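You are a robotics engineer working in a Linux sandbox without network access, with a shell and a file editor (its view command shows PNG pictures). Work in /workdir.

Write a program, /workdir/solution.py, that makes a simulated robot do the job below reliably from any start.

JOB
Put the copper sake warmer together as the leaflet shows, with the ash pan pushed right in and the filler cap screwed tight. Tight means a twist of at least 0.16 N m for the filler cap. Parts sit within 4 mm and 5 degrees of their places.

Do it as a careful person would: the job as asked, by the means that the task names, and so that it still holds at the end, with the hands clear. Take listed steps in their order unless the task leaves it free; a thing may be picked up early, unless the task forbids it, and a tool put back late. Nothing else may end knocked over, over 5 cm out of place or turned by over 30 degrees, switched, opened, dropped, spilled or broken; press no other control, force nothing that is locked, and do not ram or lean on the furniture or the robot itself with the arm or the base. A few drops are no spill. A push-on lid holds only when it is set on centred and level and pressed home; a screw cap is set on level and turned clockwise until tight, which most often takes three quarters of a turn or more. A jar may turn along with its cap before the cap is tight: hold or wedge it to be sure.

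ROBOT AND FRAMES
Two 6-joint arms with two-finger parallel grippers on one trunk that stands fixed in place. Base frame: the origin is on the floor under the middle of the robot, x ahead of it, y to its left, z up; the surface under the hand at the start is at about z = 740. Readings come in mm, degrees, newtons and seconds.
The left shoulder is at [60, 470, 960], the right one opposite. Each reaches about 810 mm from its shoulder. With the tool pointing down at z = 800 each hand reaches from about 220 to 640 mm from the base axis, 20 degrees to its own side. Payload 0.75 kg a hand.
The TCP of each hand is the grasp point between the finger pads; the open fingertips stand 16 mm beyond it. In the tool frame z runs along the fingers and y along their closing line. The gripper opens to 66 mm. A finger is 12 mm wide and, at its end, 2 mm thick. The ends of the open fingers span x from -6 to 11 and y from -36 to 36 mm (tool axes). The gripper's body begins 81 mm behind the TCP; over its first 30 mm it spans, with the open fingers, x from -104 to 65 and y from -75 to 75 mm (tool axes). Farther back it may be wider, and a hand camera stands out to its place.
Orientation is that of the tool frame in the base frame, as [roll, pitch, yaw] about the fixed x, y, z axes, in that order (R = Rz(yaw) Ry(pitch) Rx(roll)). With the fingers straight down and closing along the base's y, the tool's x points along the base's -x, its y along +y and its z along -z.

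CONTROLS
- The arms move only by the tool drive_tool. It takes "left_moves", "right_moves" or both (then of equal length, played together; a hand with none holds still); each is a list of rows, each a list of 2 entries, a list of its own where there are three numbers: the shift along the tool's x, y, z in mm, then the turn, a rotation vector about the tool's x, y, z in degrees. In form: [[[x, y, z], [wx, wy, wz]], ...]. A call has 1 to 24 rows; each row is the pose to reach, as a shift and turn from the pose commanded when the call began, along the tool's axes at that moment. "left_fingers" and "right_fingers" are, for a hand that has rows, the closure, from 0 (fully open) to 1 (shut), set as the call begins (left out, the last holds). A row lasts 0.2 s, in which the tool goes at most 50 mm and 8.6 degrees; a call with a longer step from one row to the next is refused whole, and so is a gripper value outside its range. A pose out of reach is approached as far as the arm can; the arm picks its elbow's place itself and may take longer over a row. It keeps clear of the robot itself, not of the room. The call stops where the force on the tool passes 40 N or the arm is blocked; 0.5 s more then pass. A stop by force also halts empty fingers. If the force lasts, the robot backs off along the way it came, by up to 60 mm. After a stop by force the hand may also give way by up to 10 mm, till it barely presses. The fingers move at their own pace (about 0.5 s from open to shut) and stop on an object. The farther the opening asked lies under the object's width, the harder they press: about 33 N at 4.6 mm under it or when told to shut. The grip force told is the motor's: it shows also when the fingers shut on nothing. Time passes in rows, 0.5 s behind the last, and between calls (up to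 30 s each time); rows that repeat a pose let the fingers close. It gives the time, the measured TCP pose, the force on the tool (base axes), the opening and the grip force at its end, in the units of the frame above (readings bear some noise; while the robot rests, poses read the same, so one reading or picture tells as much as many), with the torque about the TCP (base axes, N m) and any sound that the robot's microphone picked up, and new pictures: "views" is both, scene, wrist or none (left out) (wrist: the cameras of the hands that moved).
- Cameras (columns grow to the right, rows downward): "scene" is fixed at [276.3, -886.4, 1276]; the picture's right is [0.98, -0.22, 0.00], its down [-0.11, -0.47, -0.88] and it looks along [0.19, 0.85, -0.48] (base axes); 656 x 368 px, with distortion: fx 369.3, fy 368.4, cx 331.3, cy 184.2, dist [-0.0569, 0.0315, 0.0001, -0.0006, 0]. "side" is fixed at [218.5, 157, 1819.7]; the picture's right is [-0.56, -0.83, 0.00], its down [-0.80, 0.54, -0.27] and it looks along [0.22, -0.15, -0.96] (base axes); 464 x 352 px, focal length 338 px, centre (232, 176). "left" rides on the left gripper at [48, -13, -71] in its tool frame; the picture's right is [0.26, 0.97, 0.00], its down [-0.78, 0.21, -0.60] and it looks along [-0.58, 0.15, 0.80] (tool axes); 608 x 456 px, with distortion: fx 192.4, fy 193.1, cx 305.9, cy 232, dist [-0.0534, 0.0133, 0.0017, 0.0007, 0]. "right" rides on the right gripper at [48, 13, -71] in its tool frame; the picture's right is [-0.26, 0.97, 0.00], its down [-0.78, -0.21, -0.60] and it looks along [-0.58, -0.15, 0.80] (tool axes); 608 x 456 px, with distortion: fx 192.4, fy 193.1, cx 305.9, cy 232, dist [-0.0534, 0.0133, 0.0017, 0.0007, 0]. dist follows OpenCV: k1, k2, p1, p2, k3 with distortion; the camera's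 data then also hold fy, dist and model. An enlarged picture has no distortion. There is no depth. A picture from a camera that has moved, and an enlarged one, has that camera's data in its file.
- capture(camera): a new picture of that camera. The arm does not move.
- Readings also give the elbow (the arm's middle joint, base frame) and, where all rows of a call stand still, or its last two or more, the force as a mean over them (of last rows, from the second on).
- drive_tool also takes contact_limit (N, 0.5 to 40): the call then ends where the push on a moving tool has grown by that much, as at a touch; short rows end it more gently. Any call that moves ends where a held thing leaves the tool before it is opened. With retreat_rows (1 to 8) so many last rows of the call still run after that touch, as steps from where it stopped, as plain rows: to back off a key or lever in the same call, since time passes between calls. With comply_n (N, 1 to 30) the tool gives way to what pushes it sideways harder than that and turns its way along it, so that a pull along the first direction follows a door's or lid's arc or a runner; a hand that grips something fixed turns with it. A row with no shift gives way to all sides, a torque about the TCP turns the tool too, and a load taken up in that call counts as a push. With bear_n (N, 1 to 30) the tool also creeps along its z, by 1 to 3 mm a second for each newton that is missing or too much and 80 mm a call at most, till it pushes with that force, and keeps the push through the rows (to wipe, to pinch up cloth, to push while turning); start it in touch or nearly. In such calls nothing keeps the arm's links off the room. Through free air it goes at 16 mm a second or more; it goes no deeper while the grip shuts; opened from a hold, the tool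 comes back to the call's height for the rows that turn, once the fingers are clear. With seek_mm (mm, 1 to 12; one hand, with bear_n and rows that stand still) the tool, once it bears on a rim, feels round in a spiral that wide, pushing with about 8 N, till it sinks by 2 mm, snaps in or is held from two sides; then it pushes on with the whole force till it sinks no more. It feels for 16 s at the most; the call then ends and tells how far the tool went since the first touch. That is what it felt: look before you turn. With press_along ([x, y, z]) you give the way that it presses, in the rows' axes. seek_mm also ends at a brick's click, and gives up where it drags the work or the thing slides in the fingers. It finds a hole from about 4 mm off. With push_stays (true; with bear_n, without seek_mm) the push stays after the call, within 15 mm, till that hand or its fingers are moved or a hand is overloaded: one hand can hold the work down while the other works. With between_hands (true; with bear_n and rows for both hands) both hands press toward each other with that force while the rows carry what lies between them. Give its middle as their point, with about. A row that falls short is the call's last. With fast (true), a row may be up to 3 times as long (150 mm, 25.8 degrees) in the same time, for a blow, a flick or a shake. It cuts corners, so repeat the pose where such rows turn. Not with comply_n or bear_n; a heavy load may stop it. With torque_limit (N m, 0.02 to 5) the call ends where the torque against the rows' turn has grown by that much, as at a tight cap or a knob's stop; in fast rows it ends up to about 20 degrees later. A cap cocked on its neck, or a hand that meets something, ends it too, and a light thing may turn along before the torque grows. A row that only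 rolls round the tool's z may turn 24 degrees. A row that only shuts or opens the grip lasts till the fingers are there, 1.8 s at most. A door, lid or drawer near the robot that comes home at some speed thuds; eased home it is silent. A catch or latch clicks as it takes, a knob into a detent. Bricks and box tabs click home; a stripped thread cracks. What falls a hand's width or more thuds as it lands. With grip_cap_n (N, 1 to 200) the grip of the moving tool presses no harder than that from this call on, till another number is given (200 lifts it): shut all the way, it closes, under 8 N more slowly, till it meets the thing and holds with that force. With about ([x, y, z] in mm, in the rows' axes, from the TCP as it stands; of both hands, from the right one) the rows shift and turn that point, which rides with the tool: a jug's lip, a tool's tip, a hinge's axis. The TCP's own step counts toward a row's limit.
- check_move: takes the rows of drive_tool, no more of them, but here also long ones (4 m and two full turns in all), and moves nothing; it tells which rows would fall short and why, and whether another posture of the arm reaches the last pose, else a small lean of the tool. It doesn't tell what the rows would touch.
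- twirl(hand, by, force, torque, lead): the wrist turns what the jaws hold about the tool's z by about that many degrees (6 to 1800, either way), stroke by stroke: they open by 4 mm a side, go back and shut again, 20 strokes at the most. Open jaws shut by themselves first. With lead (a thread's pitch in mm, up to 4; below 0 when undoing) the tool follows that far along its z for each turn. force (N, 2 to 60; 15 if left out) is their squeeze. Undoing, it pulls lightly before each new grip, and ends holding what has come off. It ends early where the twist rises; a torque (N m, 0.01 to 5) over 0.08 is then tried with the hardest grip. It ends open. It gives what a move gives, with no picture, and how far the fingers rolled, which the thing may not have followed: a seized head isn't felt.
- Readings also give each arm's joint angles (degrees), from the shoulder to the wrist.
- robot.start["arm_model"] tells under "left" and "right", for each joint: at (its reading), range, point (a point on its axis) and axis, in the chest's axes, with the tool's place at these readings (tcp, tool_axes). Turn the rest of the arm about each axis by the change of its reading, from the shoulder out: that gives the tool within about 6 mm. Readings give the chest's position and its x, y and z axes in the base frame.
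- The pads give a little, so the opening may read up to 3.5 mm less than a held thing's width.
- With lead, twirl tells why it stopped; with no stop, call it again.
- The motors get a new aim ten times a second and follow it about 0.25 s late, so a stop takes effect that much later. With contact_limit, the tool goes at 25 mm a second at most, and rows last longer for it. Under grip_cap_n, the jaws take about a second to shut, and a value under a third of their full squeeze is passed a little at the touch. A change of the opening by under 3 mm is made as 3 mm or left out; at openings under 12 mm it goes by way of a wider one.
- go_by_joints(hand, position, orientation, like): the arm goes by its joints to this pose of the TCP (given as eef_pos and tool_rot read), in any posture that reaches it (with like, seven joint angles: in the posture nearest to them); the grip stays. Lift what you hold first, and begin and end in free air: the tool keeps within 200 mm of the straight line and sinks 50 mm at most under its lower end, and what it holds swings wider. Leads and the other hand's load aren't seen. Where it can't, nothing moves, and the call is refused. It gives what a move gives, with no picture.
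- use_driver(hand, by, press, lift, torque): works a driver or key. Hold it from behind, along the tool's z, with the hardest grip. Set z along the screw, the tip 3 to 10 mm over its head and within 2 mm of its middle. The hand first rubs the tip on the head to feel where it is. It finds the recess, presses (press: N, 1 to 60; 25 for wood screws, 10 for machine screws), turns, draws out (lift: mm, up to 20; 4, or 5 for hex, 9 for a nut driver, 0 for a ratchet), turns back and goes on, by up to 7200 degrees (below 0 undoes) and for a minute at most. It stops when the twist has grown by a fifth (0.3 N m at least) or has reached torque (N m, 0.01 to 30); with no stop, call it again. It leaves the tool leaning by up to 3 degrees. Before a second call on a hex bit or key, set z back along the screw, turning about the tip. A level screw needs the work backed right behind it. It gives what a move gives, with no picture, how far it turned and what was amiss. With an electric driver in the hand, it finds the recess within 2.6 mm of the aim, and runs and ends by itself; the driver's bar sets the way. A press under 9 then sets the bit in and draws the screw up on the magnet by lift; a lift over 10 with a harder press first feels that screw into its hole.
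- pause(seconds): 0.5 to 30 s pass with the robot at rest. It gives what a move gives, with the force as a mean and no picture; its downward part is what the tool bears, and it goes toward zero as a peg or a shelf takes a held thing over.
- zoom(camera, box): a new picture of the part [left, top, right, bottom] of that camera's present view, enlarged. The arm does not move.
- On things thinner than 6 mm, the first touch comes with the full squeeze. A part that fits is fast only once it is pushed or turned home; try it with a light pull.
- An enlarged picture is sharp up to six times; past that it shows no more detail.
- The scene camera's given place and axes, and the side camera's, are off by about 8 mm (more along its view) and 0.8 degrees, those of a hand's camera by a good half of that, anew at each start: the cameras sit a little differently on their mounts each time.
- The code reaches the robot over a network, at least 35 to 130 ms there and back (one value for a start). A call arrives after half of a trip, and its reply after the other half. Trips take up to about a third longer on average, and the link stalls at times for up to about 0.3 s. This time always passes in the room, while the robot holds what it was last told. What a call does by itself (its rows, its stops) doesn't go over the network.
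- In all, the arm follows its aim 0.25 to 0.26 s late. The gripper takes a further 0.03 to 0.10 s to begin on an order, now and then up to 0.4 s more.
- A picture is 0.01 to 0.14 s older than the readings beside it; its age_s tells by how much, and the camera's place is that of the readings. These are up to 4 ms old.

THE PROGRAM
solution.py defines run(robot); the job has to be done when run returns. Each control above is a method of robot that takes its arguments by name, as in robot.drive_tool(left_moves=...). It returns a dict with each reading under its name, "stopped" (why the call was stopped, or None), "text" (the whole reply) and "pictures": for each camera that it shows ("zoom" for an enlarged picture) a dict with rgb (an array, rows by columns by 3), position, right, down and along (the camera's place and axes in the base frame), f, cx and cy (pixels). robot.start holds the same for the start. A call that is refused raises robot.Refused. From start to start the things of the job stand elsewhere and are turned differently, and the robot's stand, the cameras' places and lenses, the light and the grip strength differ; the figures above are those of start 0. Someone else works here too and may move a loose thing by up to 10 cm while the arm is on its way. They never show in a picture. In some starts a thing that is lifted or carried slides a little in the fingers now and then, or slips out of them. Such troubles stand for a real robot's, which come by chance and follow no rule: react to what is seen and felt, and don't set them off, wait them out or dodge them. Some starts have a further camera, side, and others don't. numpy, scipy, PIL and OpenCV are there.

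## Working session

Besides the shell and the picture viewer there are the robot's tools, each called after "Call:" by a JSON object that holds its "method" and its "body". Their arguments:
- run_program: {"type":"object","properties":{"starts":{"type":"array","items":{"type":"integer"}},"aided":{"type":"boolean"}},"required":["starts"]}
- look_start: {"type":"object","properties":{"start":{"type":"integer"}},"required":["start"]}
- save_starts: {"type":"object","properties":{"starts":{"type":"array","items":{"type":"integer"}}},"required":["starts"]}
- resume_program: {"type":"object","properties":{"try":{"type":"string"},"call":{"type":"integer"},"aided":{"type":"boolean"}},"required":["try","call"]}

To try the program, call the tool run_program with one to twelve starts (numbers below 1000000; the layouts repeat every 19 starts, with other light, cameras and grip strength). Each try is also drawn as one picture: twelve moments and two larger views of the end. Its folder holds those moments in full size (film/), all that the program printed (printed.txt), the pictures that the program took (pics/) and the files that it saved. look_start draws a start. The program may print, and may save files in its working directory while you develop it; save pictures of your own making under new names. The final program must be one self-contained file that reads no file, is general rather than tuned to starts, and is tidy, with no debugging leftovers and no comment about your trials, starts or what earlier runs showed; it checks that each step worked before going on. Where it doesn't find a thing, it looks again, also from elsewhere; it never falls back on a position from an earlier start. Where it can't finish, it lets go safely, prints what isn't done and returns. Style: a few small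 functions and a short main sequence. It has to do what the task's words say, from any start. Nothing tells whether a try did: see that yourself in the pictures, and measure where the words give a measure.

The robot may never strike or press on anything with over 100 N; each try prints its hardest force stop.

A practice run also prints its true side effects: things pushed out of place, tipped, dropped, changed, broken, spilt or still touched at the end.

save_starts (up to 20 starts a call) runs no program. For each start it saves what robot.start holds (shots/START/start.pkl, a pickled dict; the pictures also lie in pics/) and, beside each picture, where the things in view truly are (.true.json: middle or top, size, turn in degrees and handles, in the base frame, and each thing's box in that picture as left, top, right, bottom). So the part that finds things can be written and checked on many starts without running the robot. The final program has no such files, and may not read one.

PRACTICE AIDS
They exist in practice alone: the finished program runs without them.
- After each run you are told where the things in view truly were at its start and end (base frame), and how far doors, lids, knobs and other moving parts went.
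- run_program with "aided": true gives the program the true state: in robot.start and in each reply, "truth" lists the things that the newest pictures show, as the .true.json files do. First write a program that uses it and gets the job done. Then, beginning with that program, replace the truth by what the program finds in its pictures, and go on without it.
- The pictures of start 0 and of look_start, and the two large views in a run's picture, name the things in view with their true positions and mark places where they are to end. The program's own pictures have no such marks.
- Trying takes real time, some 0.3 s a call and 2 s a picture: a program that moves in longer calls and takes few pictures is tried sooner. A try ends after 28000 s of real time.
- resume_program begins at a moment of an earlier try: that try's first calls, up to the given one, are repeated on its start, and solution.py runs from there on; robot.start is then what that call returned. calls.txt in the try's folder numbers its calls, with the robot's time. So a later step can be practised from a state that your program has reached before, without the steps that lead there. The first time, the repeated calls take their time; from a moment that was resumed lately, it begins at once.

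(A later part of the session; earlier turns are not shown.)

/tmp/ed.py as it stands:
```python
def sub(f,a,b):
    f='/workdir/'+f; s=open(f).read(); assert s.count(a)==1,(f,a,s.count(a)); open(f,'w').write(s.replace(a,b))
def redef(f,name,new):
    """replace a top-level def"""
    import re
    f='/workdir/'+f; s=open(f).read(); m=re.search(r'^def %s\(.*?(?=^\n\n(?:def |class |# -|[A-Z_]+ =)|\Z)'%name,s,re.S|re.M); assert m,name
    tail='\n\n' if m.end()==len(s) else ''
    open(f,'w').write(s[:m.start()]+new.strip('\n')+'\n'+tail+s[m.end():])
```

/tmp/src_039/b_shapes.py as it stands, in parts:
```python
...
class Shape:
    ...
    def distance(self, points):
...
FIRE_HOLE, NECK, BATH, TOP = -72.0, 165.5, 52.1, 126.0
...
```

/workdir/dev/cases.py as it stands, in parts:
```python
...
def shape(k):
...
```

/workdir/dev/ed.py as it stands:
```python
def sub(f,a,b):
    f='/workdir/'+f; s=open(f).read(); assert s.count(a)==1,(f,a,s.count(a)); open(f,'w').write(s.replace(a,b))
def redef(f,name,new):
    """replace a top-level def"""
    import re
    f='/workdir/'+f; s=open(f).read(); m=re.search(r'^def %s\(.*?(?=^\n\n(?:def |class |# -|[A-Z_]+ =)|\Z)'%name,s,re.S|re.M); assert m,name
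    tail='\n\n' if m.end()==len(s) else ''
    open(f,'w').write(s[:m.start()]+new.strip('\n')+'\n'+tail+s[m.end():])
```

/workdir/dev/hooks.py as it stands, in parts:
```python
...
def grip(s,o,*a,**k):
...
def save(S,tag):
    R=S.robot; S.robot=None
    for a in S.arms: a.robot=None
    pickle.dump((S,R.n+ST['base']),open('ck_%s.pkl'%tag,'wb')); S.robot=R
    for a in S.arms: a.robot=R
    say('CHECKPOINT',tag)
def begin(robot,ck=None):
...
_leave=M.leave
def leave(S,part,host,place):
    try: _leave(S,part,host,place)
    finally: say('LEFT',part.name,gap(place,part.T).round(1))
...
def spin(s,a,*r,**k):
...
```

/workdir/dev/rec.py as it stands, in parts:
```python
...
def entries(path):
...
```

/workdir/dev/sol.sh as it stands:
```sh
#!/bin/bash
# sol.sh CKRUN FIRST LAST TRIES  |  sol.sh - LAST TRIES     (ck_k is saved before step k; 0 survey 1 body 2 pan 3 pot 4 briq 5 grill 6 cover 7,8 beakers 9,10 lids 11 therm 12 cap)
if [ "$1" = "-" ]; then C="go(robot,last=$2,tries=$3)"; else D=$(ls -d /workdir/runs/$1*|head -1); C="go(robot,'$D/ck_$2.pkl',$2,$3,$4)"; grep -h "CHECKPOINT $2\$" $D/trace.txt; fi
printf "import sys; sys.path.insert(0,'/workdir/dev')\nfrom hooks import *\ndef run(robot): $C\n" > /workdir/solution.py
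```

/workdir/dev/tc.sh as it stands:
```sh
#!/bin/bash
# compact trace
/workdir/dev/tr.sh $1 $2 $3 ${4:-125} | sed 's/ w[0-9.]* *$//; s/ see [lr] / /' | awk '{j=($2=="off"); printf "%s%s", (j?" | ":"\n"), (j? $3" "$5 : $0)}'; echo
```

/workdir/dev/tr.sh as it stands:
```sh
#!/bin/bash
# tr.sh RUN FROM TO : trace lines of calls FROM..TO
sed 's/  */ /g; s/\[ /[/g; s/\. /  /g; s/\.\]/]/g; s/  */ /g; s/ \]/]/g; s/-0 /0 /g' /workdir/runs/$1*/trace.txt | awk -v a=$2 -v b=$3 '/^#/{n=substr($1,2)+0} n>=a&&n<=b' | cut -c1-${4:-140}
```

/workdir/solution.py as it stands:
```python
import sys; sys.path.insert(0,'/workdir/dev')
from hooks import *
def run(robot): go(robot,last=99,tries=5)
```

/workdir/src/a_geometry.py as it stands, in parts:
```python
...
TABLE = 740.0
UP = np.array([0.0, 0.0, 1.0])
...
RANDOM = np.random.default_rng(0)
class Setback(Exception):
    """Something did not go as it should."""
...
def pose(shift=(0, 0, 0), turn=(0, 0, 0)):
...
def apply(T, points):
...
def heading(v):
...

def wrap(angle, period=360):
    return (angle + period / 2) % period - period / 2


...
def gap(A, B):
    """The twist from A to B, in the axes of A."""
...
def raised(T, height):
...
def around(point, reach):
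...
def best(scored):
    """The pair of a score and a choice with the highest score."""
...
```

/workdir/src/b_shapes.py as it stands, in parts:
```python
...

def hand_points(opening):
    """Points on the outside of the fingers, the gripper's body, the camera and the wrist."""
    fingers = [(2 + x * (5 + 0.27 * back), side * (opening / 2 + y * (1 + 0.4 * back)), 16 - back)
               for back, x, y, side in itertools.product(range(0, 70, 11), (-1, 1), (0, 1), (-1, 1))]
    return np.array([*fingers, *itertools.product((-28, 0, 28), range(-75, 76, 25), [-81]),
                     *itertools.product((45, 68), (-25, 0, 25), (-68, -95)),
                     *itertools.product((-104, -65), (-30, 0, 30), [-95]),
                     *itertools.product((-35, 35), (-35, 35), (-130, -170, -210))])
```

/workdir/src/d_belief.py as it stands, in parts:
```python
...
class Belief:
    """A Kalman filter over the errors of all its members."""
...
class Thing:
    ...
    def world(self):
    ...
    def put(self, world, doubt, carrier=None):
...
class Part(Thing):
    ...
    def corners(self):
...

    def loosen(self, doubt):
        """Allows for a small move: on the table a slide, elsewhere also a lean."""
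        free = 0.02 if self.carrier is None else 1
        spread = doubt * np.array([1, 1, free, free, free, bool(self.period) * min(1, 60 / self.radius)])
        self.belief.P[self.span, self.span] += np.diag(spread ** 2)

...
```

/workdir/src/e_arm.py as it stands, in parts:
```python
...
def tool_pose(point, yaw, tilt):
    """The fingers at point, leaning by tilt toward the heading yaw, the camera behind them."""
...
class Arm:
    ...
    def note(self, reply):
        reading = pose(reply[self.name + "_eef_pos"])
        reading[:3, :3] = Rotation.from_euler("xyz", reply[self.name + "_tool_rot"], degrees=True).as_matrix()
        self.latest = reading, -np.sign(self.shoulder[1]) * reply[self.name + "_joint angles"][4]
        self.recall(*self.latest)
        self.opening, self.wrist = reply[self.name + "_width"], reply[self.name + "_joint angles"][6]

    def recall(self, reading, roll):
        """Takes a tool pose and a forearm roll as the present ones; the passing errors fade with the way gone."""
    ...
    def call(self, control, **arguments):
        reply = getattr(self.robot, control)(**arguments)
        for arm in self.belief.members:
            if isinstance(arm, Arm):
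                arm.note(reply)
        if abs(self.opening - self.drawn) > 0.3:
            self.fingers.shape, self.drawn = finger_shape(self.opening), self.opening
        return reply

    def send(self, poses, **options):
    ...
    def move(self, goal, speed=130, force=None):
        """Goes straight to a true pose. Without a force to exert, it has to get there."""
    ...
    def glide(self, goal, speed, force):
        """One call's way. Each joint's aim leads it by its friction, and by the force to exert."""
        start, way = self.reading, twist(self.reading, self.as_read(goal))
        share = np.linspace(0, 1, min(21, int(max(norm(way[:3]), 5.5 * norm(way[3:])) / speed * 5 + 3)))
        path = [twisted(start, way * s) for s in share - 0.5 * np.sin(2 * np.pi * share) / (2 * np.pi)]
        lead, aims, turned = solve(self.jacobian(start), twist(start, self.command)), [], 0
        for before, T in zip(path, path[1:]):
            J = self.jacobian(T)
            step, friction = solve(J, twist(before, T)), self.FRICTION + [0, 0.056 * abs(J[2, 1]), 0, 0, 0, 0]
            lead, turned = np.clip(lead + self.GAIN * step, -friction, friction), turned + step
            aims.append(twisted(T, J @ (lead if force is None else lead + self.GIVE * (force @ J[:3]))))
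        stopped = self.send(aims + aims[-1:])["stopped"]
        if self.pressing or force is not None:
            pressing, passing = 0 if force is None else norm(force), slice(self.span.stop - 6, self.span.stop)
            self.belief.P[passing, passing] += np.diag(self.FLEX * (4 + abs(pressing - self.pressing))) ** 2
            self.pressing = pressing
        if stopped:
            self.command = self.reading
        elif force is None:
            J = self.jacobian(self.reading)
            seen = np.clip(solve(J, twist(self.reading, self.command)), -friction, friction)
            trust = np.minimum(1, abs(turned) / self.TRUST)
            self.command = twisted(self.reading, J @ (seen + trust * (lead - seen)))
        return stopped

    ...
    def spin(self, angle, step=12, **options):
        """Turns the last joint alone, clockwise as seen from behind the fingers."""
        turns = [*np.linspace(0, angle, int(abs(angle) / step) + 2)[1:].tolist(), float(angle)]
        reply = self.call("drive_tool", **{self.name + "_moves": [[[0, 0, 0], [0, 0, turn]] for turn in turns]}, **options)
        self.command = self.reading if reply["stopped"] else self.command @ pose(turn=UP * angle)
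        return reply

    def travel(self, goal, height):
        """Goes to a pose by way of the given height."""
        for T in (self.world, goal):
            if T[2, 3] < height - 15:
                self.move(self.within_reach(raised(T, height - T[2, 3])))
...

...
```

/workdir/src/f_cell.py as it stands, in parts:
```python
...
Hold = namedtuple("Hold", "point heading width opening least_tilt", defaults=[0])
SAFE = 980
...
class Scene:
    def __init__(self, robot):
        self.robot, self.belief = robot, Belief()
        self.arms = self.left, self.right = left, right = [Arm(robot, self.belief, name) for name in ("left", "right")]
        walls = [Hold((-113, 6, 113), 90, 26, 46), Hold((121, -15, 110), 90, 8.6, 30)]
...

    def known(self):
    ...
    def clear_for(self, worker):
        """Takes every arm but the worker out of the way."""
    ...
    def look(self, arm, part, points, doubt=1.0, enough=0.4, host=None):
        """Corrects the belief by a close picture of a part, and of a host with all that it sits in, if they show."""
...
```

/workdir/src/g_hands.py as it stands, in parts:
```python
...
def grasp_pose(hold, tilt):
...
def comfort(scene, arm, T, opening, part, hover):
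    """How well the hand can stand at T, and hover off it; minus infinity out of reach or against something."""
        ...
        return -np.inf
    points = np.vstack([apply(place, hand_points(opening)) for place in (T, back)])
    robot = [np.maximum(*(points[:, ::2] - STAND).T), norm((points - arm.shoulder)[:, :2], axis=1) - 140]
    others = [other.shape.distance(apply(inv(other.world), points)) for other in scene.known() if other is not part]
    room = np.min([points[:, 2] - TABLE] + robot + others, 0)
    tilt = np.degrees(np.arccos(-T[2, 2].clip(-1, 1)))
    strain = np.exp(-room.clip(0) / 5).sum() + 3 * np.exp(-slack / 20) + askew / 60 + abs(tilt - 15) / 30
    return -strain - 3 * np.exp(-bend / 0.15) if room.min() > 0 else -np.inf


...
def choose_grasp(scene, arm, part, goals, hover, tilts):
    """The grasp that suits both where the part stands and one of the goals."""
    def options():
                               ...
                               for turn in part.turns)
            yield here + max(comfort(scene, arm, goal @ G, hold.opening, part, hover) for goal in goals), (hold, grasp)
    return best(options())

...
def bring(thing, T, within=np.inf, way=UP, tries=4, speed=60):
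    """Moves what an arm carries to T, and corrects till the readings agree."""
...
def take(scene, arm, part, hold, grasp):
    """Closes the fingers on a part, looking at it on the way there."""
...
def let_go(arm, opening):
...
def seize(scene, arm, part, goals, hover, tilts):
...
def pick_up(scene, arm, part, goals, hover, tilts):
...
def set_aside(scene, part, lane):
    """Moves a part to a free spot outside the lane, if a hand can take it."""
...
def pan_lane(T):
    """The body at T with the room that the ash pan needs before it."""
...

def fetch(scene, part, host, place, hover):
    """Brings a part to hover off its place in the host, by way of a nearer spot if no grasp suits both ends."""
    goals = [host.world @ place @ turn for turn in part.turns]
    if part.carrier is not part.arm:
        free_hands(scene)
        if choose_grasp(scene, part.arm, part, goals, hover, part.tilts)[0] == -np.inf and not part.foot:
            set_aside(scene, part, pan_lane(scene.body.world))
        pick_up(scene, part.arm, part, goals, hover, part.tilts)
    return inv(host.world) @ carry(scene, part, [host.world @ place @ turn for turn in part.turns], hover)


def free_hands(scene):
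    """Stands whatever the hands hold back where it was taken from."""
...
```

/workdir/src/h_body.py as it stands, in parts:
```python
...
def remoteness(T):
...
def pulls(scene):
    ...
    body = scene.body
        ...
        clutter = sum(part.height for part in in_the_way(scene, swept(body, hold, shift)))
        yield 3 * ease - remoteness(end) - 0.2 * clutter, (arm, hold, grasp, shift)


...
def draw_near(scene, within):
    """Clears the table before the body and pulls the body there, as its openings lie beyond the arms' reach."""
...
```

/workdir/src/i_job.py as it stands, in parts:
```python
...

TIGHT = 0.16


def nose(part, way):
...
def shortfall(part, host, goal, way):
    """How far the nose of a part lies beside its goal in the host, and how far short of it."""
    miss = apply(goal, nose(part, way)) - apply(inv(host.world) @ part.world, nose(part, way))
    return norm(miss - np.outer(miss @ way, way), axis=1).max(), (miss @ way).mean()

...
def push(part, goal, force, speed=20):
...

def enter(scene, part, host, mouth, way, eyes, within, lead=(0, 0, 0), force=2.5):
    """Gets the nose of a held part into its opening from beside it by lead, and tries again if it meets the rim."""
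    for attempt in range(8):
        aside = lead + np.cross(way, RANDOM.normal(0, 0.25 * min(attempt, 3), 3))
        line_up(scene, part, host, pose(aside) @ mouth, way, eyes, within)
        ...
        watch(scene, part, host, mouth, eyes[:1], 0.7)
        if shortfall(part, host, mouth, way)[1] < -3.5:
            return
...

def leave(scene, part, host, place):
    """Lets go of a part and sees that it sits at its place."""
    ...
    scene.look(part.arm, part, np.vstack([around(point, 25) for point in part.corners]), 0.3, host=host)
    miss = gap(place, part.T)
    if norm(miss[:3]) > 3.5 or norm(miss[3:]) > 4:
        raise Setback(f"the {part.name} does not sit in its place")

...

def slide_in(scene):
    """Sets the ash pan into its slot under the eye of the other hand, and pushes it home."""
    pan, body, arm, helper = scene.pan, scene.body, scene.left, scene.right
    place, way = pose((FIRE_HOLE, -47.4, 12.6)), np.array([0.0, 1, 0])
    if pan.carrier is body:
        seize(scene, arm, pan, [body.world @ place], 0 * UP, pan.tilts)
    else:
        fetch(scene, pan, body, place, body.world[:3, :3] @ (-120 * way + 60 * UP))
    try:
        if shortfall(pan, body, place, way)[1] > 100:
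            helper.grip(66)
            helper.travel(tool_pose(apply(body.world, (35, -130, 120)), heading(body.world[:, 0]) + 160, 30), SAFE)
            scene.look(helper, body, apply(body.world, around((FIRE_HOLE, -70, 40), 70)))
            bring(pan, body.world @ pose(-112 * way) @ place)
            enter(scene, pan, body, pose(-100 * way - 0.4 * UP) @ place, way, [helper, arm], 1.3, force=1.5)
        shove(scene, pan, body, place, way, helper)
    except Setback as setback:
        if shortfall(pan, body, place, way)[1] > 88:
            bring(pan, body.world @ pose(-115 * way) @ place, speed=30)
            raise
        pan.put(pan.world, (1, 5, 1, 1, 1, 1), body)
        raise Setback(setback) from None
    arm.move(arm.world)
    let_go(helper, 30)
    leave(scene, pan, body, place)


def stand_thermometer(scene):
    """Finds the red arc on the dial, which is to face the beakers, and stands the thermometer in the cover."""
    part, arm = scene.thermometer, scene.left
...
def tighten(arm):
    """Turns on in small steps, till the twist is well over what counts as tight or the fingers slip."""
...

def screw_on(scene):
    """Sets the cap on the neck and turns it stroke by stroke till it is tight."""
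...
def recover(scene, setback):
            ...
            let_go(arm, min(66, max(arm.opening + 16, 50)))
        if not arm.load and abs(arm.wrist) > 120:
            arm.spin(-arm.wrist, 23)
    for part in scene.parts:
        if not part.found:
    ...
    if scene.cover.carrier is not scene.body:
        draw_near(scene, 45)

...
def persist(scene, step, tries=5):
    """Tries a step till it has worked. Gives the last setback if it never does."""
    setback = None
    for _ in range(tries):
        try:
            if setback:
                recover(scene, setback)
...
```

```bash
cd /workdir/dev && cat > _e.py <<'E'
from ed import *
redef('src/b_shapes.py','hand_points','''
def hand_points(opening):
    """Points on the outside of the fingers, the gripper's body, the camera and the wrist."""
    fingers = [(2 + x * (5 + 0.27 * back), side * (opening / 2 + y * (1 + 0.4 * back)), 16 - back)
               for back, x, y, side in itertools.product(range(0, 90, 11), (-1, 1), (0, 1), (-1, 1))]
    return np.array([*fingers, *itertools.product((-28, 0, 28), range(-75, 76, 25), (-81, -103, -125)),
                     *itertools.product((45, 68), (-25, 0, 25), (-68, -95)),
                     *itertools.product((-104, -65), (-30, 0, 30), [-95]),
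                     *itertools.product((-35, 35), (-35, 0, 35), range(-210, -140, 30))])
''')
sub('src/a_geometry.py','''def wrap(angle, period=360):
    return (angle + period / 2) % period - period / 2
''','''def tilt_of(T):
    return np.degrees(np.arccos(-T[2, 2].clip(-1, 1)))
''')
sub('src/d_belief.py','''    def loosen(self, doubt):''','''    def clearance(self, points):
        """How far points of the base frame keep off the part and the room under it."""
        return self.shape.distance(np.maximum(apply(inv(self.world), points), (-np.inf, -np.inf, self.level - 2)))

    def loosen(self, doubt):''')
sub('src/g_hands.py','''    others = [other.shape.distance(apply(inv(other.world), points)) for other in scene.known() if other is not part]
    room = np.min([points[:, 2] - TABLE] + robot + others, 0)
    tilt = np.degrees(np.arccos(-T[2, 2].clip(-1, 1)))
    strain = np.exp(-room.clip(0) / 5).sum() + 3 * np.exp(-slack / 20) + askew / 60 + abs(tilt - 15) / 30
''','''    others = [other.clearance(points) for other in scene.known() if other is not part]
    room = np.min([points[:, 2] - TABLE] + robot + others, 0)
    strain = np.exp(-room.clip(0) / 5).sum() + 3 * np.exp(-slack / 20) + askew / 60 + abs(tilt_of(T) - 15) / 30
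''')
sub('src/e_arm.py','''        self.latest = reading, -np.sign(self.shoulder[1]) * reply[self.name + "_joint angles"][4]
        self.recall(*self.latest)
        self.opening, self.wrist = reply[self.name + "_width"], reply[self.name + "_joint angles"][6]
''','''        roll, self.wrist = -np.sign(self.shoulder[1]) * np.array(reply[self.name + "_joint angles"])[[4, 6]]
        self.latest, self.opening = (reading, roll), reply[self.name + "_width"]
        self.recall(*self.latest)
''')
sub('src/e_arm.py','''        """Goes to a pose by way of the given height."""
''','''        """Goes to a pose by way of the given height; a slanting hand goes higher, to keep its wrist bent."""
        height = max(height, 680 + 7 * max(tilt_of(self.world), tilt_of(goal)))
''')
# chance in the choice of grasps after a setback
sub('src/g_hands.py','''            yield here + max(comfort(scene, arm, goal @ G, hold.opening, part, hover) for goal in goals), (hold, grasp)
''','''            there = max(comfort(scene, arm, goal @ G, hold.opening, part, hover) for goal in goals)
            yield here + there + RANDOM.normal(0, scene.whim), (hold, grasp)
''')
sub('src/h_body.py','''        yield 3 * ease - remoteness(end) - 0.2 * clutter, (arm, hold, grasp, shift)''','''        yield 3 * (ease + RANDOM.normal(0, scene.whim)) - remoteness(end) - 0.2 * clutter, (arm, hold, grasp, shift)''')
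sub('src/f_cell.py','''        self.robot, self.belief = robot, Belief()
''','''        self.robot, self.belief, self.whim = robot, Belief(), 0
''')
sub('src/i_job.py','''    """Tries a step till it has worked. Gives the last setback if it never does."""
    setback = None
    for _ in range(tries):
        try:
''','''    """Tries a step, with ever more varied grasps, till it has worked. Gives the last setback if it never does."""
    setback = None
    for attempt in range(tries):
        scene.whim = 0.4 * attempt
        try:
''')
redef('src/g_hands.py','fetch','''
def fetch(scene, part, host, place, hover):
    """Brings a part to hover off its place in the host, by way of a nearer spot if no grasp suits both ends."""
    goals = [host.world @ place @ turn for turn in part.turns]
    if part.carrier is not part.arm or choose_goal(scene, part, goals, hover)[0] == -np.inf:
        free_hands(scene)
        if choose_grasp(scene, part.arm, part, goals, hover, part.tilts)[0] == -np.inf and not part.foot:
            set_aside(scene, part, pan_lane(scene.body.world))
        pick_up(scene, part.arm, part, goals, hover, part.tilts)
    return inv(host.world) @ carry(scene, part, [host.world @ place @ turn for turn in part.turns], hover)
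''')
redef('src/g_hands.py','carry','''
def choose_goal(scene, part, goals, hover):
    return best((comfort(scene, part.carrier, goal @ inv(part.T), part.hold.opening, part, hover), goal) for goal in goals)


def carry(scene, part, goals, hover):
    """Brings a held part to hover off the goal that suits its arm best, and gives that goal."""
    scene.clear_for(part.carrier)
    _, goal = choose_goal(scene, part, goals, hover)
    tallest = max(other.corners[:, 2].max() for other in scene.known() if other is not part)
    part.carrier.travel(pose(hover) @ goal @ inv(part.T), tallest + part.hold.point[2] + 30)
    return goal
''')
sub('src/i_job.py','''axis=1).max(), (miss @ way).mean()''','''axis=1).max(), (miss @ way).max()''')
sub('src/i_job.py','''def enter(scene, part, host, mouth, way, eyes, within, lead=(0, 0, 0), force=2.5):
    """Gets the nose of a held part into its opening from beside it by lead, and tries again if it meets the rim."""
    for attempt in range(8):
        aside = lead + np.cross(''','''def enter(scene, part, host, mouth, way, eyes, within, force=2.5):
    """Gets the nose of a held part into its opening, and tries again a little aside if it meets the rim."""
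    for attempt in range(8):
        aside = np.cross(''')
sub('src/i_job.py','''        if shortfall(part, host, mouth, way)[1] < -3.5:''','''        if shortfall(part, host, mouth, way)[1] < -3.2:''')
sub('src/i_job.py','''    miss = gap(place, part.T)
    if norm(miss[:3]) > 3.5 or norm(miss[3:]) > 4:
''','''    miss, lift = gap(place, part.T), (apply(part.T, part.shape.corners) - apply(place, part.shape.corners))[:, 2]
    if norm(miss[:2]) > play or norm(miss[3:]) > 4 or abs(lift).max() > 3.2:
''')
sub('src/i_job.py','def leave(scene, part, host, place):','def leave(scene, part, host, place, play=3):')
redef('src/i_job.py','shove','''
def shove(scene, pan, body, place, way):
    """Pushes the tight pan home in steps, harder while it lags, as the right hand presses the body onto the table."""
    arm, helper, held, force = pan.carrier, scene.right, inv(pan.T), 6
    left = shortfall(pan, body, place, way)[1]
    for _ in range(20):
        aim, ahead = max(left - (6 if left > 88 or left < 12 else min(15, left - 5)), -3), body.world[:3, :3] @ way
        helper.move(body.world @ grasp_pose(PRESS, 38), force=-min(12 + force, 27) * UP - 0.25 * force * ahead)
        arm.move(body.world @ pose(-aim * way) @ place @ held, 20, force * ahead)
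        scene.look(helper, body, apply(body.world, around((-60, 0, TOP), 70)), 0.5)
        scene.look(arm, pan, pan.corners, 0.5)
        before, left = left, shortfall(pan, body, place, way)[1]
        if left < 2.5 and before - left < 1:
            return
        force = np.clip(force + 0.5 * (left - aim), 0, 22)
    raise Setback("the ash pan sticks")
''')
redef('src/i_job.py','slide_in','''
def slide_in(scene):
    """Sets the ash pan into its slot under the eye of the other hand, and pushes it home."""
    pan, body, arm, helper = scene.pan, scene.body, scene.left, scene.right
    place, way = pose((FIRE_HOLE, -47.4, 12.6)), np.array([0.0, 1, 0])
    if pan.carrier is body:
        seize(scene, arm, pan, [body.world @ place], 0 * UP, pan.tilts)
    else:
        fetch(scene, pan, body, place, body.world[:3, :3] @ (-120 * way + 60 * UP))
    try:
        if shortfall(pan, body, place, way)[1] > 100:
            helper.grip(66)
            helper.travel(tool_pose(apply(body.world, (35, -130, 120)), heading(body.world[:, 0]) + 160, 30), SAFE)
            scene.look(helper, body, apply(body.world, around((FIRE_HOLE, -70, 40), 70)))
            bring(pan, body.world @ pose(-112 * way) @ place)
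            enter(scene, pan, body, pose(-100 * way - 0.4 * UP) @ place, way, [helper, arm], 1.3, force=1.5)
        take(scene, helper, body, PRESS, grasp_pose(PRESS, 38))
        shove(scene, pan, body, place, way)
    except Setback as setback:
        if shortfall(pan, body, place, way)[1] > 91:
            bring(pan, body.world @ pose(-115 * way) @ place, speed=30)
            raise
        pan.put(pan.world, (1, 5, 1, 1, 1, 1), body)
        raise Setback(setback) from None
    try:
        leave(scene, pan, body, place, 1.8)
    finally:
        let_go(helper, 30)
''')
sub('src/i_job.py','''TIGHT = 0.16
''','''TIGHT = 0.16
PRESS = Hold((-42, 42, TOP + 7), 168, 0, 0)  # shut fingers on the body's top, in line with the ash pan
''')
redef('src/i_job.py','screw_on','''
def turn_tight(scene, cap, arm):
    for _ in range(9):
        if arm.spin(115 - arm.wrist, torque_limit=0.12)["stopped"] and tighten(arm):
            return
        arm.grip(cap.hold.opening)
        arm.spin(-145 - arm.wrist, 23)
        scene.look(arm, cap, around(cap.world[:3, 3], 35), 0.5, host=scene.body)
        bring(arm.fingers, tool_pose(apply(cap.world, 22 * UP), heading(arm.world[:, 1]) - 90, 0), 1.2, tries=3)
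        arm.grip(0)
    raise Setback("the filler cap does not come tight")


def screw_on(scene):
    """Sets the cap on the neck and turns it stroke by stroke till it is tight."""
    cap, body, arm, place = scene.cap, scene.body, scene.right, pose((NECK, 0, 127.5))
    if cap.carrier is body:
        seize(scene, arm, cap, [cap.world], 0 * UP, cap.tilts)
    else:
        place = fetch(scene, cap, body, place, 36 * UP)
        enter(scene, cap, body, raised(place, 10.7), -UP, [arm], 0.7)
        push(cap, body.world @ raised(place, 2), -2 * UP)
    cap.put(cap.world, (0.5, 0.5, 1, 0.5, 0.5, 0.01), body)
    try:
        turn_tight(scene, cap, arm)
    finally:
        arm.grip(cap.hold.opening)
        arm.spin(-arm.wrist, 23)
    leave(scene, cap, body, place)
''')
sub('src/i_job.py','''        if not arm.load and abs(arm.wrist) > 120:
            arm.spin(-arm.wrist, 23)
''','')
sub('src/i_job.py','draw_near(scene, 45)','draw_near(scene, 30)')
sub('dev/hooks.py','''def leave(S,part,host,place):
    try: _leave(S,part,host,place)''','''def leave(S,part,host,place,*a):
    try: _leave(S,part,host,place,*a)''')
sub('dev/hooks.py',"S.robot=R\n        for a in S.arms: a.robot=R\n        F=","S.robot=R; S.whim=0\n        for a in S.arms: a.robot=R\n        F=")
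E
python3 _e.py && grep -n "wrap(" ../src/* *.py | head; sed -n '/^def leave/,/^$/p' ../src/i_job.py; ./sol.sh 044_start15 2 2 2
```

```text
_e.py:12:sub('src/a_geometry.py','''def wrap(angle, period=360):
fallback_043.py:58:def wrap(angle, period=360):
main.py:58:def wrap(angle, period=360):
s1.py:10:            out.append('%.2f/%.2f(%d,%d)'%(m,sh or 0,norm(T[:2,3]-B[:2,3]),wrap(heading(T[:,0])-heading(B[:,0]))))
def leave(scene, part, host, place, play=3):
    """Lets go of a part and sees that it sits at its place."""
    part.put(host.world @ place, (1, 1, 4, 1, 1, 0.01), host)
    part.shape = part.seated
    let_go(part.arm, part.hold.opening)
    scene.look(part.arm, part, np.vstack([around(point, 25) for point in part.corners]), 0.3, host=host)
    miss, lift = gap(place, part.T), (apply(part.T, part.shape.corners) - apply(place, part.shape.corners))[:, 2]
    if norm(miss[:2]) > play or norm(miss[3:]) > 4 or abs(lift).max() > 3.2:
        raise Setback(f"the {part.name} does not sit in its place")

#130 CHECKPOINT 2
```

```bash
cd /workdir/dev && cat > _e.py <<'E'
from ed import *
redef('src/i_job.py','leave','''
def leave(scene, part, host, place, way=-UP):
    """Lets go of a part and sees that it sits at its place."""
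    part.put(host.world @ place, (*(1 + 3 * abs(way)), 1, 1, 0.01), host)
    part.shape = part.seated
    let_go(part.arm, part.hold.opening)
    scene.look(part.arm, part, np.vstack([around(point, 25) for point in part.corners]), 0.3, host=host)
    if max(shortfall(part, host, place, way)) > 3 or norm(gap(place, part.T)[3:]) > 4:
        raise Setback(f"the {part.name} does not sit in its place")
''')
sub('src/i_job.py','leave(scene, pan, body, place, 1.8)','leave(scene, pan, body, place, way)')
E
python3 _e.py; ./sol.sh 044_start15 2 2 2
```

```text
#130 CHECKPOINT 2
```

Call:
{"method": "resume_program", "body": {"try": "044_start15", "call": 130}}

```text
start 15: the program ran to its end; ended at 402 s after 131 calls; force stops 15, the hardest at 48 N; side effects: none; picture: runs/045_start15/film.png
truly, at the start (base frame, mm): copper warmer body middle [580.0, -49.0, 809.0], turned -97.0 degrees; ash pan middle [397.0, 162.0, 755.0], turned -85.0 degrees; iron fire pot middle [545.0, 327.0, 778.0], turned -95.0 degrees; charcoal briquette middle [397.0, 257.0, 763.0], turned -96.0 degrees; snack grill middle [684.0, 188.0, 772.0], turned 5.0 degrees; bath cover middle [470.0, -399.0, 757.0], turned -52.0 degrees; tin beaker middle [716.0, -278.0, 798.0], turned -123.0 degrees; beaker lid middle [405.0, -149.0, 754.0], turned -116.0 degrees; tin beaker middle [647.0, -396.0, 798.0], turned -113.0 degrees; beaker lid middle [482.0, -255.0, 754.0], turned -78.0 degrees; sake thermometer middle [629.0, 354.0, 786.0], turned -90.0 degrees; filler cap middle [400.0, -59.0, 749.0], turned -87.0 degrees
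truly, at the end (base frame, mm): copper warmer body middle [457.0, 7.0, 809.0], turned -125.0 degrees; ash pan middle [447.0, 136.0, 767.0], turned -126.0 degrees; iron fire pot middle [545.0, 327.0, 778.0], turned -95.0 degrees; charcoal briquette middle [397.0, 257.0, 763.0], turned -96.0 degrees; snack grill middle [684.0, 188.0, 772.0], turned 5.0 degrees; bath cover middle [470.0, -399.0, 757.0], turned -52.0 degrees; tin beaker middle [716.0, -278.0, 798.0], turned -123.0 degrees; beaker lid middle [406.0, -216.0, 754.0], turned -131.0 degrees; tin beaker middle [647.0, -396.0, 798.0], turned -113.0 degrees; beaker lid middle [482.0, -255.0, 754.0], turned -78.0 degrees; sake thermometer middle [629.0, 354.0, 786.0], turned -90.0 degrees; filler cap middle [283.0, -76.0, 749.0], turned -72.0 degrees; sake warmer leaflet middle [868.0, 37.0, 873.0], turned -95.0 degrees
#245 the ash pan sticks
GAVE UP the ash pan #246 the left arm does not get through
#247 the left arm does not get through
```

```bash
cd /workdir && dev/tc.sh 045 158 260 130 | grep -v fingers
```

```text
#158 mv r [0 0 125] miss [-2.1 -0.3 1.7 0.3 0.1 0.3] F [0 3 -5]
#159 mv r [183 -27 -2] miss [1.7 -1.1 -2.1 0 0.2 -0.4] F [-10 -10 -2]
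#160 mv r [-2 1 -49] miss [-1.8 1.1 -3.7 -0.1 0.4 0.4] F [2 2 4]
#161 body 0.90 n206 [0.3 -0.4 -0.3 -0.1 -0.1 -0]
#162 mv r [2 -1 -36] miss [-0.3 0.1 1.6 -0.1 0 0.1] F [0 2 3]
#163 body 0.96 n52 [0.1 0.3 0.1 0 0 0]
#164 mv r [3 4 -8] miss [0.6 0.7 1.4 0.1 -0.1 0.1] F [-10 -12 1]
#165 grip 0 -> 0.0 | 0.5 96.3
#166 mv r [-1 -1 -2] miss [-1.1 -0.4 1.1 -0.7 1 0.6] F [-1 -5 22] w0.0 f18 
#167 mv l [5 -2 1] miss [-5.3 0.9 -3.8 -0.2 0.6 0] F [-20 17 6] w15.3 f6 
#168 body 0.91 n111 [-0.6 -0.3 -0.9 -0.1 0 0.1]
#169 ash pan 0.77 n80 [0 0.7 0.6 0.5 -0.1 0.4] | 4.8 94.6
#170 mv r [1 2 -2] miss [-1.5 -1.2 1.8 -1.3 1.1 0.4] F [-5 -11 26] w0.0 f20 
#171 mv l [7 -2 4] miss [-5.9 0.8 -3.3 -0.2 0.7 0.3] F [-15 12 -2] w15.3 f8 
#172 body 0.93 n109 [-0.2 0 -0.3 0 0 -0]
#173 ash pan 0.86 n81 [-0.2 -0.4 0.7 1.1 0 0.1] | 1.7 93.7
#174 mv r [1 2 -2] miss [-1.8 -1 2.2 -1.5 1.1 0.6] F [18 12 22] w0.0 f23 
#175 mv l [6 -1 3] miss [-4.3 -0.9 -2 -0.8 0.6 0.5] F [-18 15 -5] w15.3 f11 
#176 body 0.94 n108 [-0.1 -0.2 0.3 0 0 -0]
#177 ash pan 0.89 n80 [0 -0.3 0.1 0 0 0.1] | 1.5 91.4
#178 mv r [2 2 -2] miss [-3.4 -2 1.7 -2 1.6 0.5] F [20 15 28] w0.0 f25 
#179 mv l [5 0 1] miss [-0.7 -2.1 -1 -1.5 0.3 0.2] F [-21 17 8] w15.3 f13 
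#180 body 0.92 n106 [0 0.1 -0.2 0 0 -0]
#181 ash pan 0.89 n74 [-0.1 -0.4 -0.4 -0.6 0.2 0.1] | 2.6 85.4
#182 mv r [3 3 -2] miss [-4 -2.6 2.1 -2.2 1.9 0.6] F [11 4 26] w0.0 f25 
#183 mv l [13 -5 1] miss [-1.3 -2.6 -1.3 -1.5 0.3 0.5] F [-23 19 4] w15.3 f13 
#184 body 0.92 n102 [0 0.1 0 0 0 -0]
#185 ash pan 0.89 n73 [-0.2 -0.1 -0.1 -0.2 0.2 0.2] | 2.0 71.1
#186 mv r [4 3 -2] miss [-4.8 -2.7 2.1 -2.6 2 0.5] F [11 5 28] w0.0 f25 
#187 mv l [13 -4 1] miss [-0.5 -1.7 -2.2 -1.7 0.1 0.3] F [-22 19 4] w15.3 f13 
#188 body 0.92 n98 [-0.1 0.1 -0.1 0 0 -0]
#189 ash pan 0.90 n74 [0.1 -0.1 0.1 0.2 0.2 -0.2] | 1.7 56.5
#190 mv r [5 3 -2] miss [-4.8 -2.7 2.1 -2.3 1.9 0.6] F [14 8 30] w0.0 f25 
#191 mv l [13 -6 2] miss [0.4 -1.9 -1.9 -1.5 -0.1 0.1] F [-25 20 4] w15.3 f13 
#192 body 0.92 n98 [0.1 0 0.1 0 0 -0]
#193 ash pan 0.91 n74 [0 -0.2 0.1 0 0.3 0] | 1.7 41.2
#194 mv r [5 3 -2] miss [-4.1 -3.4 3 -2.6 2.3 0.4] F [0 -1 1] w0.0 f25 STOP at 40 N (the readings are from after the stop); the co
#195 mv l [12 -6 2] miss [-9.9 4.5 -3.6 -0.4 0.8 0] F [8 -6 -1] w15.3 f13 STOP at 40 N (the readings are from after the stop); the
#196 body 0.91 n101 [1.1 1.6 0.6 0.1 -0.1 -0.2]
#197 ash pan 0.81 n71 [0.1 0.2 0.5 0.2 -0.1 -0.1] | 2.1 38.2
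#198 mv r [5 2 -2] miss [-5.1 -0.9 2.9 -2.4 1.8 0.8] F [-10 -11 -0] w0.0 f27 STOP at 40 N (the readings are from after the stop); 
#199 mv l [13 -6 3] miss [18.8 -2.9 2.9 -2.3 -2.5 -1.6] F [-16 15 -2] w15.6 f19 
#200 body 0.25/0.89 n105 [0.6 18.4 0.6 -0.2 0 -4.7]
#201 ash pan 0.52/0.87 n94 [1.8 -3.6 -3 -5.8 -0.9 -2.8] | 1.8 28.0
#202 mv r [22 -14 -2] miss [-24.8 14.7 1.7 -2.8 3.3 2.7] F [-9 -10 -0] w0.0 f28 STOP at 40 N (the readings are from after the stop
#203 mv l [11 -6 -2] miss [10 -3.3 -2 -1.4 -2.6 -2.5] F [-20 18 6] w15.3 f21 
#204 body 0.18/0.86 n87 [2.4 14 0 0.1 -0.1 -3.2]
#205 ash pan 0.68 n91 [-0.3 0.8 0.4 0.9 -0.2 1.2] | 3.3 20.9
#206 mv r [35 -27 -2] miss [-37 27.9 3.7 -2.5 3.1 3.9] F [-10 -11 -1] w0.0 f28 STOP at 44 N (the readings are from after the stop)
#207 mv l [11 -8 2] miss [3.2 0.8 -3.6 -0.2 -2.3 -2.7] F [-23 20 14] w15.3 f22 
#208 body 0.21/0.89 n87 [3 9.8 0.2 0.1 -0.1 -3]
#209 ash pan 0.65 n91 [-0.2 0.1 0.3 0.5 0.3 0.1] | 6.2 18.6
#210 mv r [43 -38 -3] miss [-46.7 39.5 3.6 -2.4 3.2 5.9] F [-9 -12 0] w0.0 f28 STOP at 40 N (the readings are from after the stop)
#211 mv l [9 -7 3] miss [-4.8 5.6 -3.9 0.4 -1.3 -1.7] F [-22 19 14] w15.3 f22 
#212 body 0.84 n91 [0.7 2.8 0.2 -0.1 -0.1 -0.7]
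#213 ash pan 0.64 n87 [-0.4 0.2 0.4 0.4 0.5 0.5] | 8.8 16.9
#214 mv r [48 -42 -3] miss [-51.5 42.7 1.9 -2.1 3.1 5.4] F [-8 -12 -1] w0.0 f28 STOP at 45 N (the readings are from after the stop
#215 mv l [7 -6 4] miss [-7.2 6.1 -2.6 0.4 -1.2 -1.3] F [-10 8 3] w15.3 f22 
#216 body 0.88 n84 [0.1 0.1 0.1 0 0 -0.1]
#217 ash pan 0.68 n87 [-0.1 0.1 0.2 0 -0.2 0.3] | 7.1 17.2
#218 mv r [51 -42 -1] miss [-52.4 42.7 1.7 -2.5 3.8 5.4] F [-6 -8 -1] w0.0 f28 STOP at 48 N (the readings are from after the stop)
#219 mv l [7 -6 3] miss [-7.5 6.6 -1.6 0.4 -1.3 -1.1] F [-1 1 -1] w15.3 f22 
#220 body 0.86 n82 [0.2 0.1 0.2 0 0 -0.1]
#221 ash pan 0.67 n88 [-0.1 -0.1 0.1 0 0 0.1] | 5.8 17.9
#222 mv r [52 -43 -1] miss [-53.8 42.5 1.3 -2.3 3.4 5.3] F [-5 -5 -1] w0.0 f28 STOP at 47 N (the readings are from after the stop)
#223 mv l [7 -7 2] miss [-7.8 6.8 -1 0.4 -1.5 -1] F [-6 4 -1] w15.3 f22 
#224 body 0.89 n83 [0.2 0.3 0.1 0 0 -0]
#225 ash pan 0.77 n85 [-0.1 0.2 0.8 0.3 -0.7 0.2] | 3.2 17.8
#226 mv r [54 -42 -1] miss [-54.8 43.6 1.4 -2.5 3.4 5.5] F [-2 -3 0] w0.0 f28 STOP at 45 N (the readings are from after the stop);
#227 mv l [8 -7 1] miss [-8.2 7.2 -0.5 0.3 -1.6 -1] F [-8 6 -0] w15.3 f22 
#228 body 0.87 n84 [-0.1 0.3 0 0 0 -0]
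#229 ash pan 0.84 n86 [-0.1 -0.3 0.4 0.6 -0.1 0.1] | 1.4 18.4
#230 mv r [55 -43 -1] miss [-56 44.1 1.5 -2.6 3.3 5.6] F [3 4 2] w0.0 f28 STOP at 45 N (the readings are from after the stop); the
#231 mv l [8 -7 1] miss [-9 7 0.2 0.2 -1.9 -0.9] F [-6 4 0] w15.3 f22 
#232 body 0.88 n84 [0 0.1 0 0 0 -0]
#233 ash pan 0.89 n87 [0 -0.3 0.3 0.4 0 0] | 1.8 18.9
#234 mv r [56 -44 -1] miss [-57.9 44.1 1.4 -2.8 3.2 5.6] F [1 3 1] w0.0 f28 STOP at 40 N (the readings are from after the stop); t
#235 mv l [9 -7 0] miss [-9.9 7.5 0.8 -0.1 -2 -0.8] F [-4 4 -3] w15.3 f22 
#236 body 0.86 n82 [0.4 0.2 0 0 0 0]
#237 ash pan 0.91 n87 [0 -0.1 -0.2 -0.3 0 0] | 2.4 19.7
#238 mv r [58 -44 -1] miss [-58 45.3 1.5 -2.9 3.6 5.7] F [4 5 4] w0.0 f28 STOP at 44 N (the readings are from after the stop); the
#239 mv l [10 -8 -0] miss [-12.1 8.5 0.9 -0.3 -2 -0.5] F [-10 7 -0] w15.3 f22 
#240 body 0.88 n78 [-0.3 -0.9 0 0.1 0 0.3]
#241 ash pan 0.90 n86 [0 0 -0.3 -0.4 0.1 0.1] | 2.2 21.7
#242 mv r [58 -44 -1] miss [-58.8 44.9 1.5 -2.9 3.5 5.5] F [2 3 1] w0.0 f28 STOP at 47 N (the readings are from after the stop); t
#243 mv l [10 -7 -0] miss [-15 9.7 1.1 -0.3 -1.6 0] F [-14 10 5] w15.3 f22 
#244 body 0.85 n79 [-0.5 -2.6 -0.3 0.1 0 0.6]
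#245 ash pan 0.91 n85 [-0.1 0.1 -0.1 -0.1 0 0.1] | 1.5 25.6 | 1.5 25.6
#245 SETBACK the ash pan sticks
#245 recover
#246 mv l [0 0 0] miss [-24.8 19.3 -3.4 1.9 2.1 1.1] F [14 -16 1]
#246 GAVE UP the ash pan the left arm does not get through
#247 mv l [0 0 206] miss [-18.5 15.3 -161.2 4.9 6.6 2.3] F [-4 2 1] w15.6 STOP at 40 N (the readings are from after the stop); the
#247 SETBACK the left arm does not get through
#247 recover
#248 mv l [0 0 0] miss [-0.4 0.1 -1 -0.1 0 0.1] F [-4 4 1]
#249 grip 50 -> 50.4
#250 mv l [-8 6 44] miss [1.2 -1.3 -2.2 -0.2 -0.7 -0.9] F [8 -6 -5]
#251 mv r [0 0 0] miss [8.2 -3 6.4 0.4 -0.8 -0.6] F [-10 -12 0]
#252 grip 50 -> 49.9
#253 mv r [-16 -13 38] miss [5 -1.5 4.6 0.6 -0.6 -0] F [12 15 -2]
#253 draw_near
#254 mv r [0 0 34] miss [-0.9 0.4 -0.1 0.1 0.2 0.2] F [3 2 -7]
#255 mv r [-100 -245 35] miss [-1.5 -3.2 3.4 0.6 -0.4 -0.1] F [9 7 -0]
#256 mv r [-99 -241 32] miss [-0.3 1 -0.4 0.9 0 -0.1] F [3 1 -4]
#256 take left body tilt30 hd90
#257 grip 46 -> 46.3
#258 mv l [0 0 118] miss [0 0.5 -0.1 0.3 0.1 -0.5] F [1 -2 -6]
#259 mv l [148 -71 0] miss [-0.8 -1.4 -3 0 0.2 0.1] F [-15 10 -4]
#260 mv l [1 1 -47] miss [0.3 1.1 -0.2 0.3 0.2 -0.3] F [2 -2 5]
```

```bash
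cd /workdir && cat > /tmp/a5.py <<'E'
import sys,glob; sys.path.insert(0,'/workdir/dev')
import rec
d=glob.glob('/workdir/runs/%s*'%sys.argv[1])[0]; base=int(sys.argv[2]); ns=set(map(int,sys.argv[3:]))
for i,(n,a,r) in enumerate(rec.entries(d+'/log.pkl')):
    if i+base in ns and 'left_wrist_force' in r: print(i+base,list(a)[:2],'L',r['left_eef_pos'],r['left_wrist_force'],'R',r['right_eef_pos'],r['right_wrist_force'],'|',r['stopped'])
E
python3 /tmp/a5.py 045 130 190 191 194 195 198 199 202 203
```

```text
190 ['right_moves'] L [392.7, 165.3, 773.9] [-21.9, 17.6, 3.6] R [511.1, 45.4, 887.5] [13.5, 8.4, 30.4] | None
191 ['left_moves'] L [405.4, 157.6, 774.1] [-24.8, 19.9, 3.7] R [511.1, 45.4, 887.5] [11.9, 6.8, 30.7] | None
194 ['right_moves'] L [405.9, 158.0, 774.2] [-2.7, 3.4, 2.2] R [512.1, 44.5, 888.5] [0.1, -0.6, 0.7] | stopped in row 3 (right hand): the force on the tool passed its limit at 40 N (the readings are from after the stop); the commanded pose is now the measured one
195 ['left_moves'] L [407.8, 155.9, 772.4] [8.0, -6.1, -0.7] R [511.8, 44.8, 888.5] [1.6, 2.2, 0.7] | stopped in row 6 (left hand): the force on the tool passed its limit at 40 N (the readings are from after the stop); the commanded pose is now the measured one
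198 ['right_moves'] L [407.9, 155.9, 772.5] [-3.1, 2.2, 1.3] R [511.5, 45.4, 889.1] [-9.7, -11.0, -0.3] | stopped in row 4 (right hand): the force on the tool passed its limit at 40 N (the readings are from after the stop); the commanded pose is now the measured one
199 ['left_moves'] L [439.9, 147.6, 778.4] [-16.3, 14.6, -1.8] R [511.2, 45.8, 889.1] [-3.0, -3.9, 0.8] | None
202 ['right_moves'] L [440.2, 148.0, 777.5] [-2.5, 3.3, 0.6] R [508.4, 46.8, 888.5] [-8.9, -10.4, -0.5] | stopped in row 5 (right hand): the force on the tool passed its limit at 40 N (the readings are from after the stop); the commanded pose is now the measured one
203 ['left_moves'] L [460.2, 137.2, 773.7] [-19.6, 17.5, 6.5] R [508.3, 47.1, 888.7] [-4.2, -5.1, 0.9] | None
```

```bash
cd /workdir/dev && cat > _e.py <<'E'
from ed import *
sub('src/e_arm.py','''                arm.note(reply)
        if abs''','''                arm.note(reply)
                if reply["stopped"]:
                    arm.command, arm.pressing = arm.reading, 0
        if abs''')
sub('src/e_arm.py','''        stopped = self.send(aims + aims[-1:])["stopped"]
        if self.pressing or force is not None:
            pressing, passing = 0 if force is None else norm(force), slice(self.span.stop - 6, self.span.stop)
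            self.belief.P[passing, passing] += np.diag(self.FLEX * (4 + abs(pressing - self.pressing))) ** 2
            self.pressing = pressing
        if stopped:
            self.command = self.reading
        elif force is None:
''','''        if self.pressing or force is not None:
            pressing, passing = 0 if force is None else norm(force), slice(self.span.stop - 6, self.span.stop)
            self.belief.P[passing, passing] += np.diag(self.FLEX * (4 + abs(pressing - self.pressing))) ** 2
            self.pressing = pressing
        stopped = self.send(aims + aims[-1:])["stopped"]
        if force is None and not stopped:
''')
sub('src/e_arm.py','''        reply = self.call("drive_tool", **{self.name + "_moves": [[[0, 0, 0], [0, 0, turn]] for turn in turns]}, **options)
        self.command = self.reading if reply["stopped"] else self.command @ pose(turn=UP * angle)
        return reply
''','''        self.command = self.command @ pose(turn=UP * angle)
        return self.call("drive_tool", **{self.name + "_moves": [[[0, 0, 0], [0, 0, turn]] for turn in turns]}, **options)
''')
redef('src/i_job.py','shove','''
def shove(scene, pan, body, place, way):
    """Pushes the tight pan in till it goes no farther, harder while it lags, as the right hand holds the body down."""
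    arm, helper, held, force = pan.carrier, scene.right, inv(pan.T), 6
    left = [np.inf, shortfall(pan, body, place, way)[1]]
    while len(left) < 25 and not (left[-1] < 6 and left[-3] - left[-1] < 1.2):
        aim, ahead = max(left[-1] - (14 if 19 < left[-1] < 88 else 6), -3), body.world[:3, :3] @ way
        if not helper.pressing:
            helper.move(helper.world, force=-22 * UP - 4 * ahead)
        arm.move(body.world @ pose(-aim * way) @ place @ held, 12, force * ahead)
        scene.look(helper, body, apply(body.world, around((-60, 0, TOP), 70)), 0.5)
        scene.look(arm, pan, pan.corners, 0.5)
        left.append(shortfall(pan, body, place, way)[1])
        force = np.clip(force + 0.5 * (left[-1] - aim), 0, 20)
    if left[-1] > 6:
        raise Setback("the ash pan sticks")
''')
sub('src/i_job.py',"left = [np.inf, shortfall","left = [np.inf, np.inf, shortfall")
E
python3 _e.py; ./sol.sh 044_start15 2 2 2
```

```text
#130 CHECKPOINT 2
```

Call:
{"method": "resume_program", "body": {"try": "044_start15", "call": 130}}

```text
start 15: the program ran to its end; ended at 360 s after 92 calls; force stops 2, the hardest at 40 N; side effects: none; picture: runs/046_start15/film.png
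truly, at the start (base frame, mm): copper warmer body middle [580.0, -49.0, 809.0], turned -97.0 degrees; ash pan middle [397.0, 162.0, 755.0], turned -85.0 degrees; iron fire pot middle [545.0, 327.0, 778.0], turned -95.0 degrees; charcoal briquette middle [397.0, 257.0, 763.0], turned -96.0 degrees; snack grill middle [684.0, 188.0, 772.0], turned 5.0 degrees; bath cover middle [470.0, -399.0, 757.0], turned -52.0 degrees; tin beaker middle [716.0, -278.0, 798.0], turned -123.0 degrees; beaker lid middle [405.0, -149.0, 754.0], turned -116.0 degrees; tin beaker middle [647.0, -396.0, 798.0], turned -113.0 degrees; beaker lid middle [482.0, -255.0, 754.0], turned -78.0 degrees; sake thermometer middle [629.0, 354.0, 786.0], turned -90.0 degrees; filler cap middle [400.0, -59.0, 749.0], turned -87.0 degrees
truly, at the end (base frame, mm): copper warmer body middle [456.0, -2.0, 809.0], turned -120.0 degrees; ash pan middle [467.0, 106.0, 768.0], turned -120.0 degrees; iron fire pot middle [545.0, 327.0, 778.0], turned -95.0 degrees; charcoal briquette middle [397.0, 257.0, 763.0], turned -96.0 degrees; snack grill middle [684.0, 188.0, 772.0], turned 5.0 degrees; bath cover middle [470.0, -399.0, 757.0], turned -52.0 degrees; tin beaker middle [716.0, -278.0, 798.0], turned -123.0 degrees; beaker lid middle [406.0, -216.0, 754.0], turned -131.0 degrees; tin beaker middle [647.0, -396.0, 798.0], turned -113.0 degrees; beaker lid middle [482.0, -255.0, 754.0], turned -78.0 degrees; sake thermometer middle [629.0, 354.0, 786.0], turned -90.0 degrees; filler cap middle [283.0, -76.0, 749.0], turned -72.0 degrees
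```

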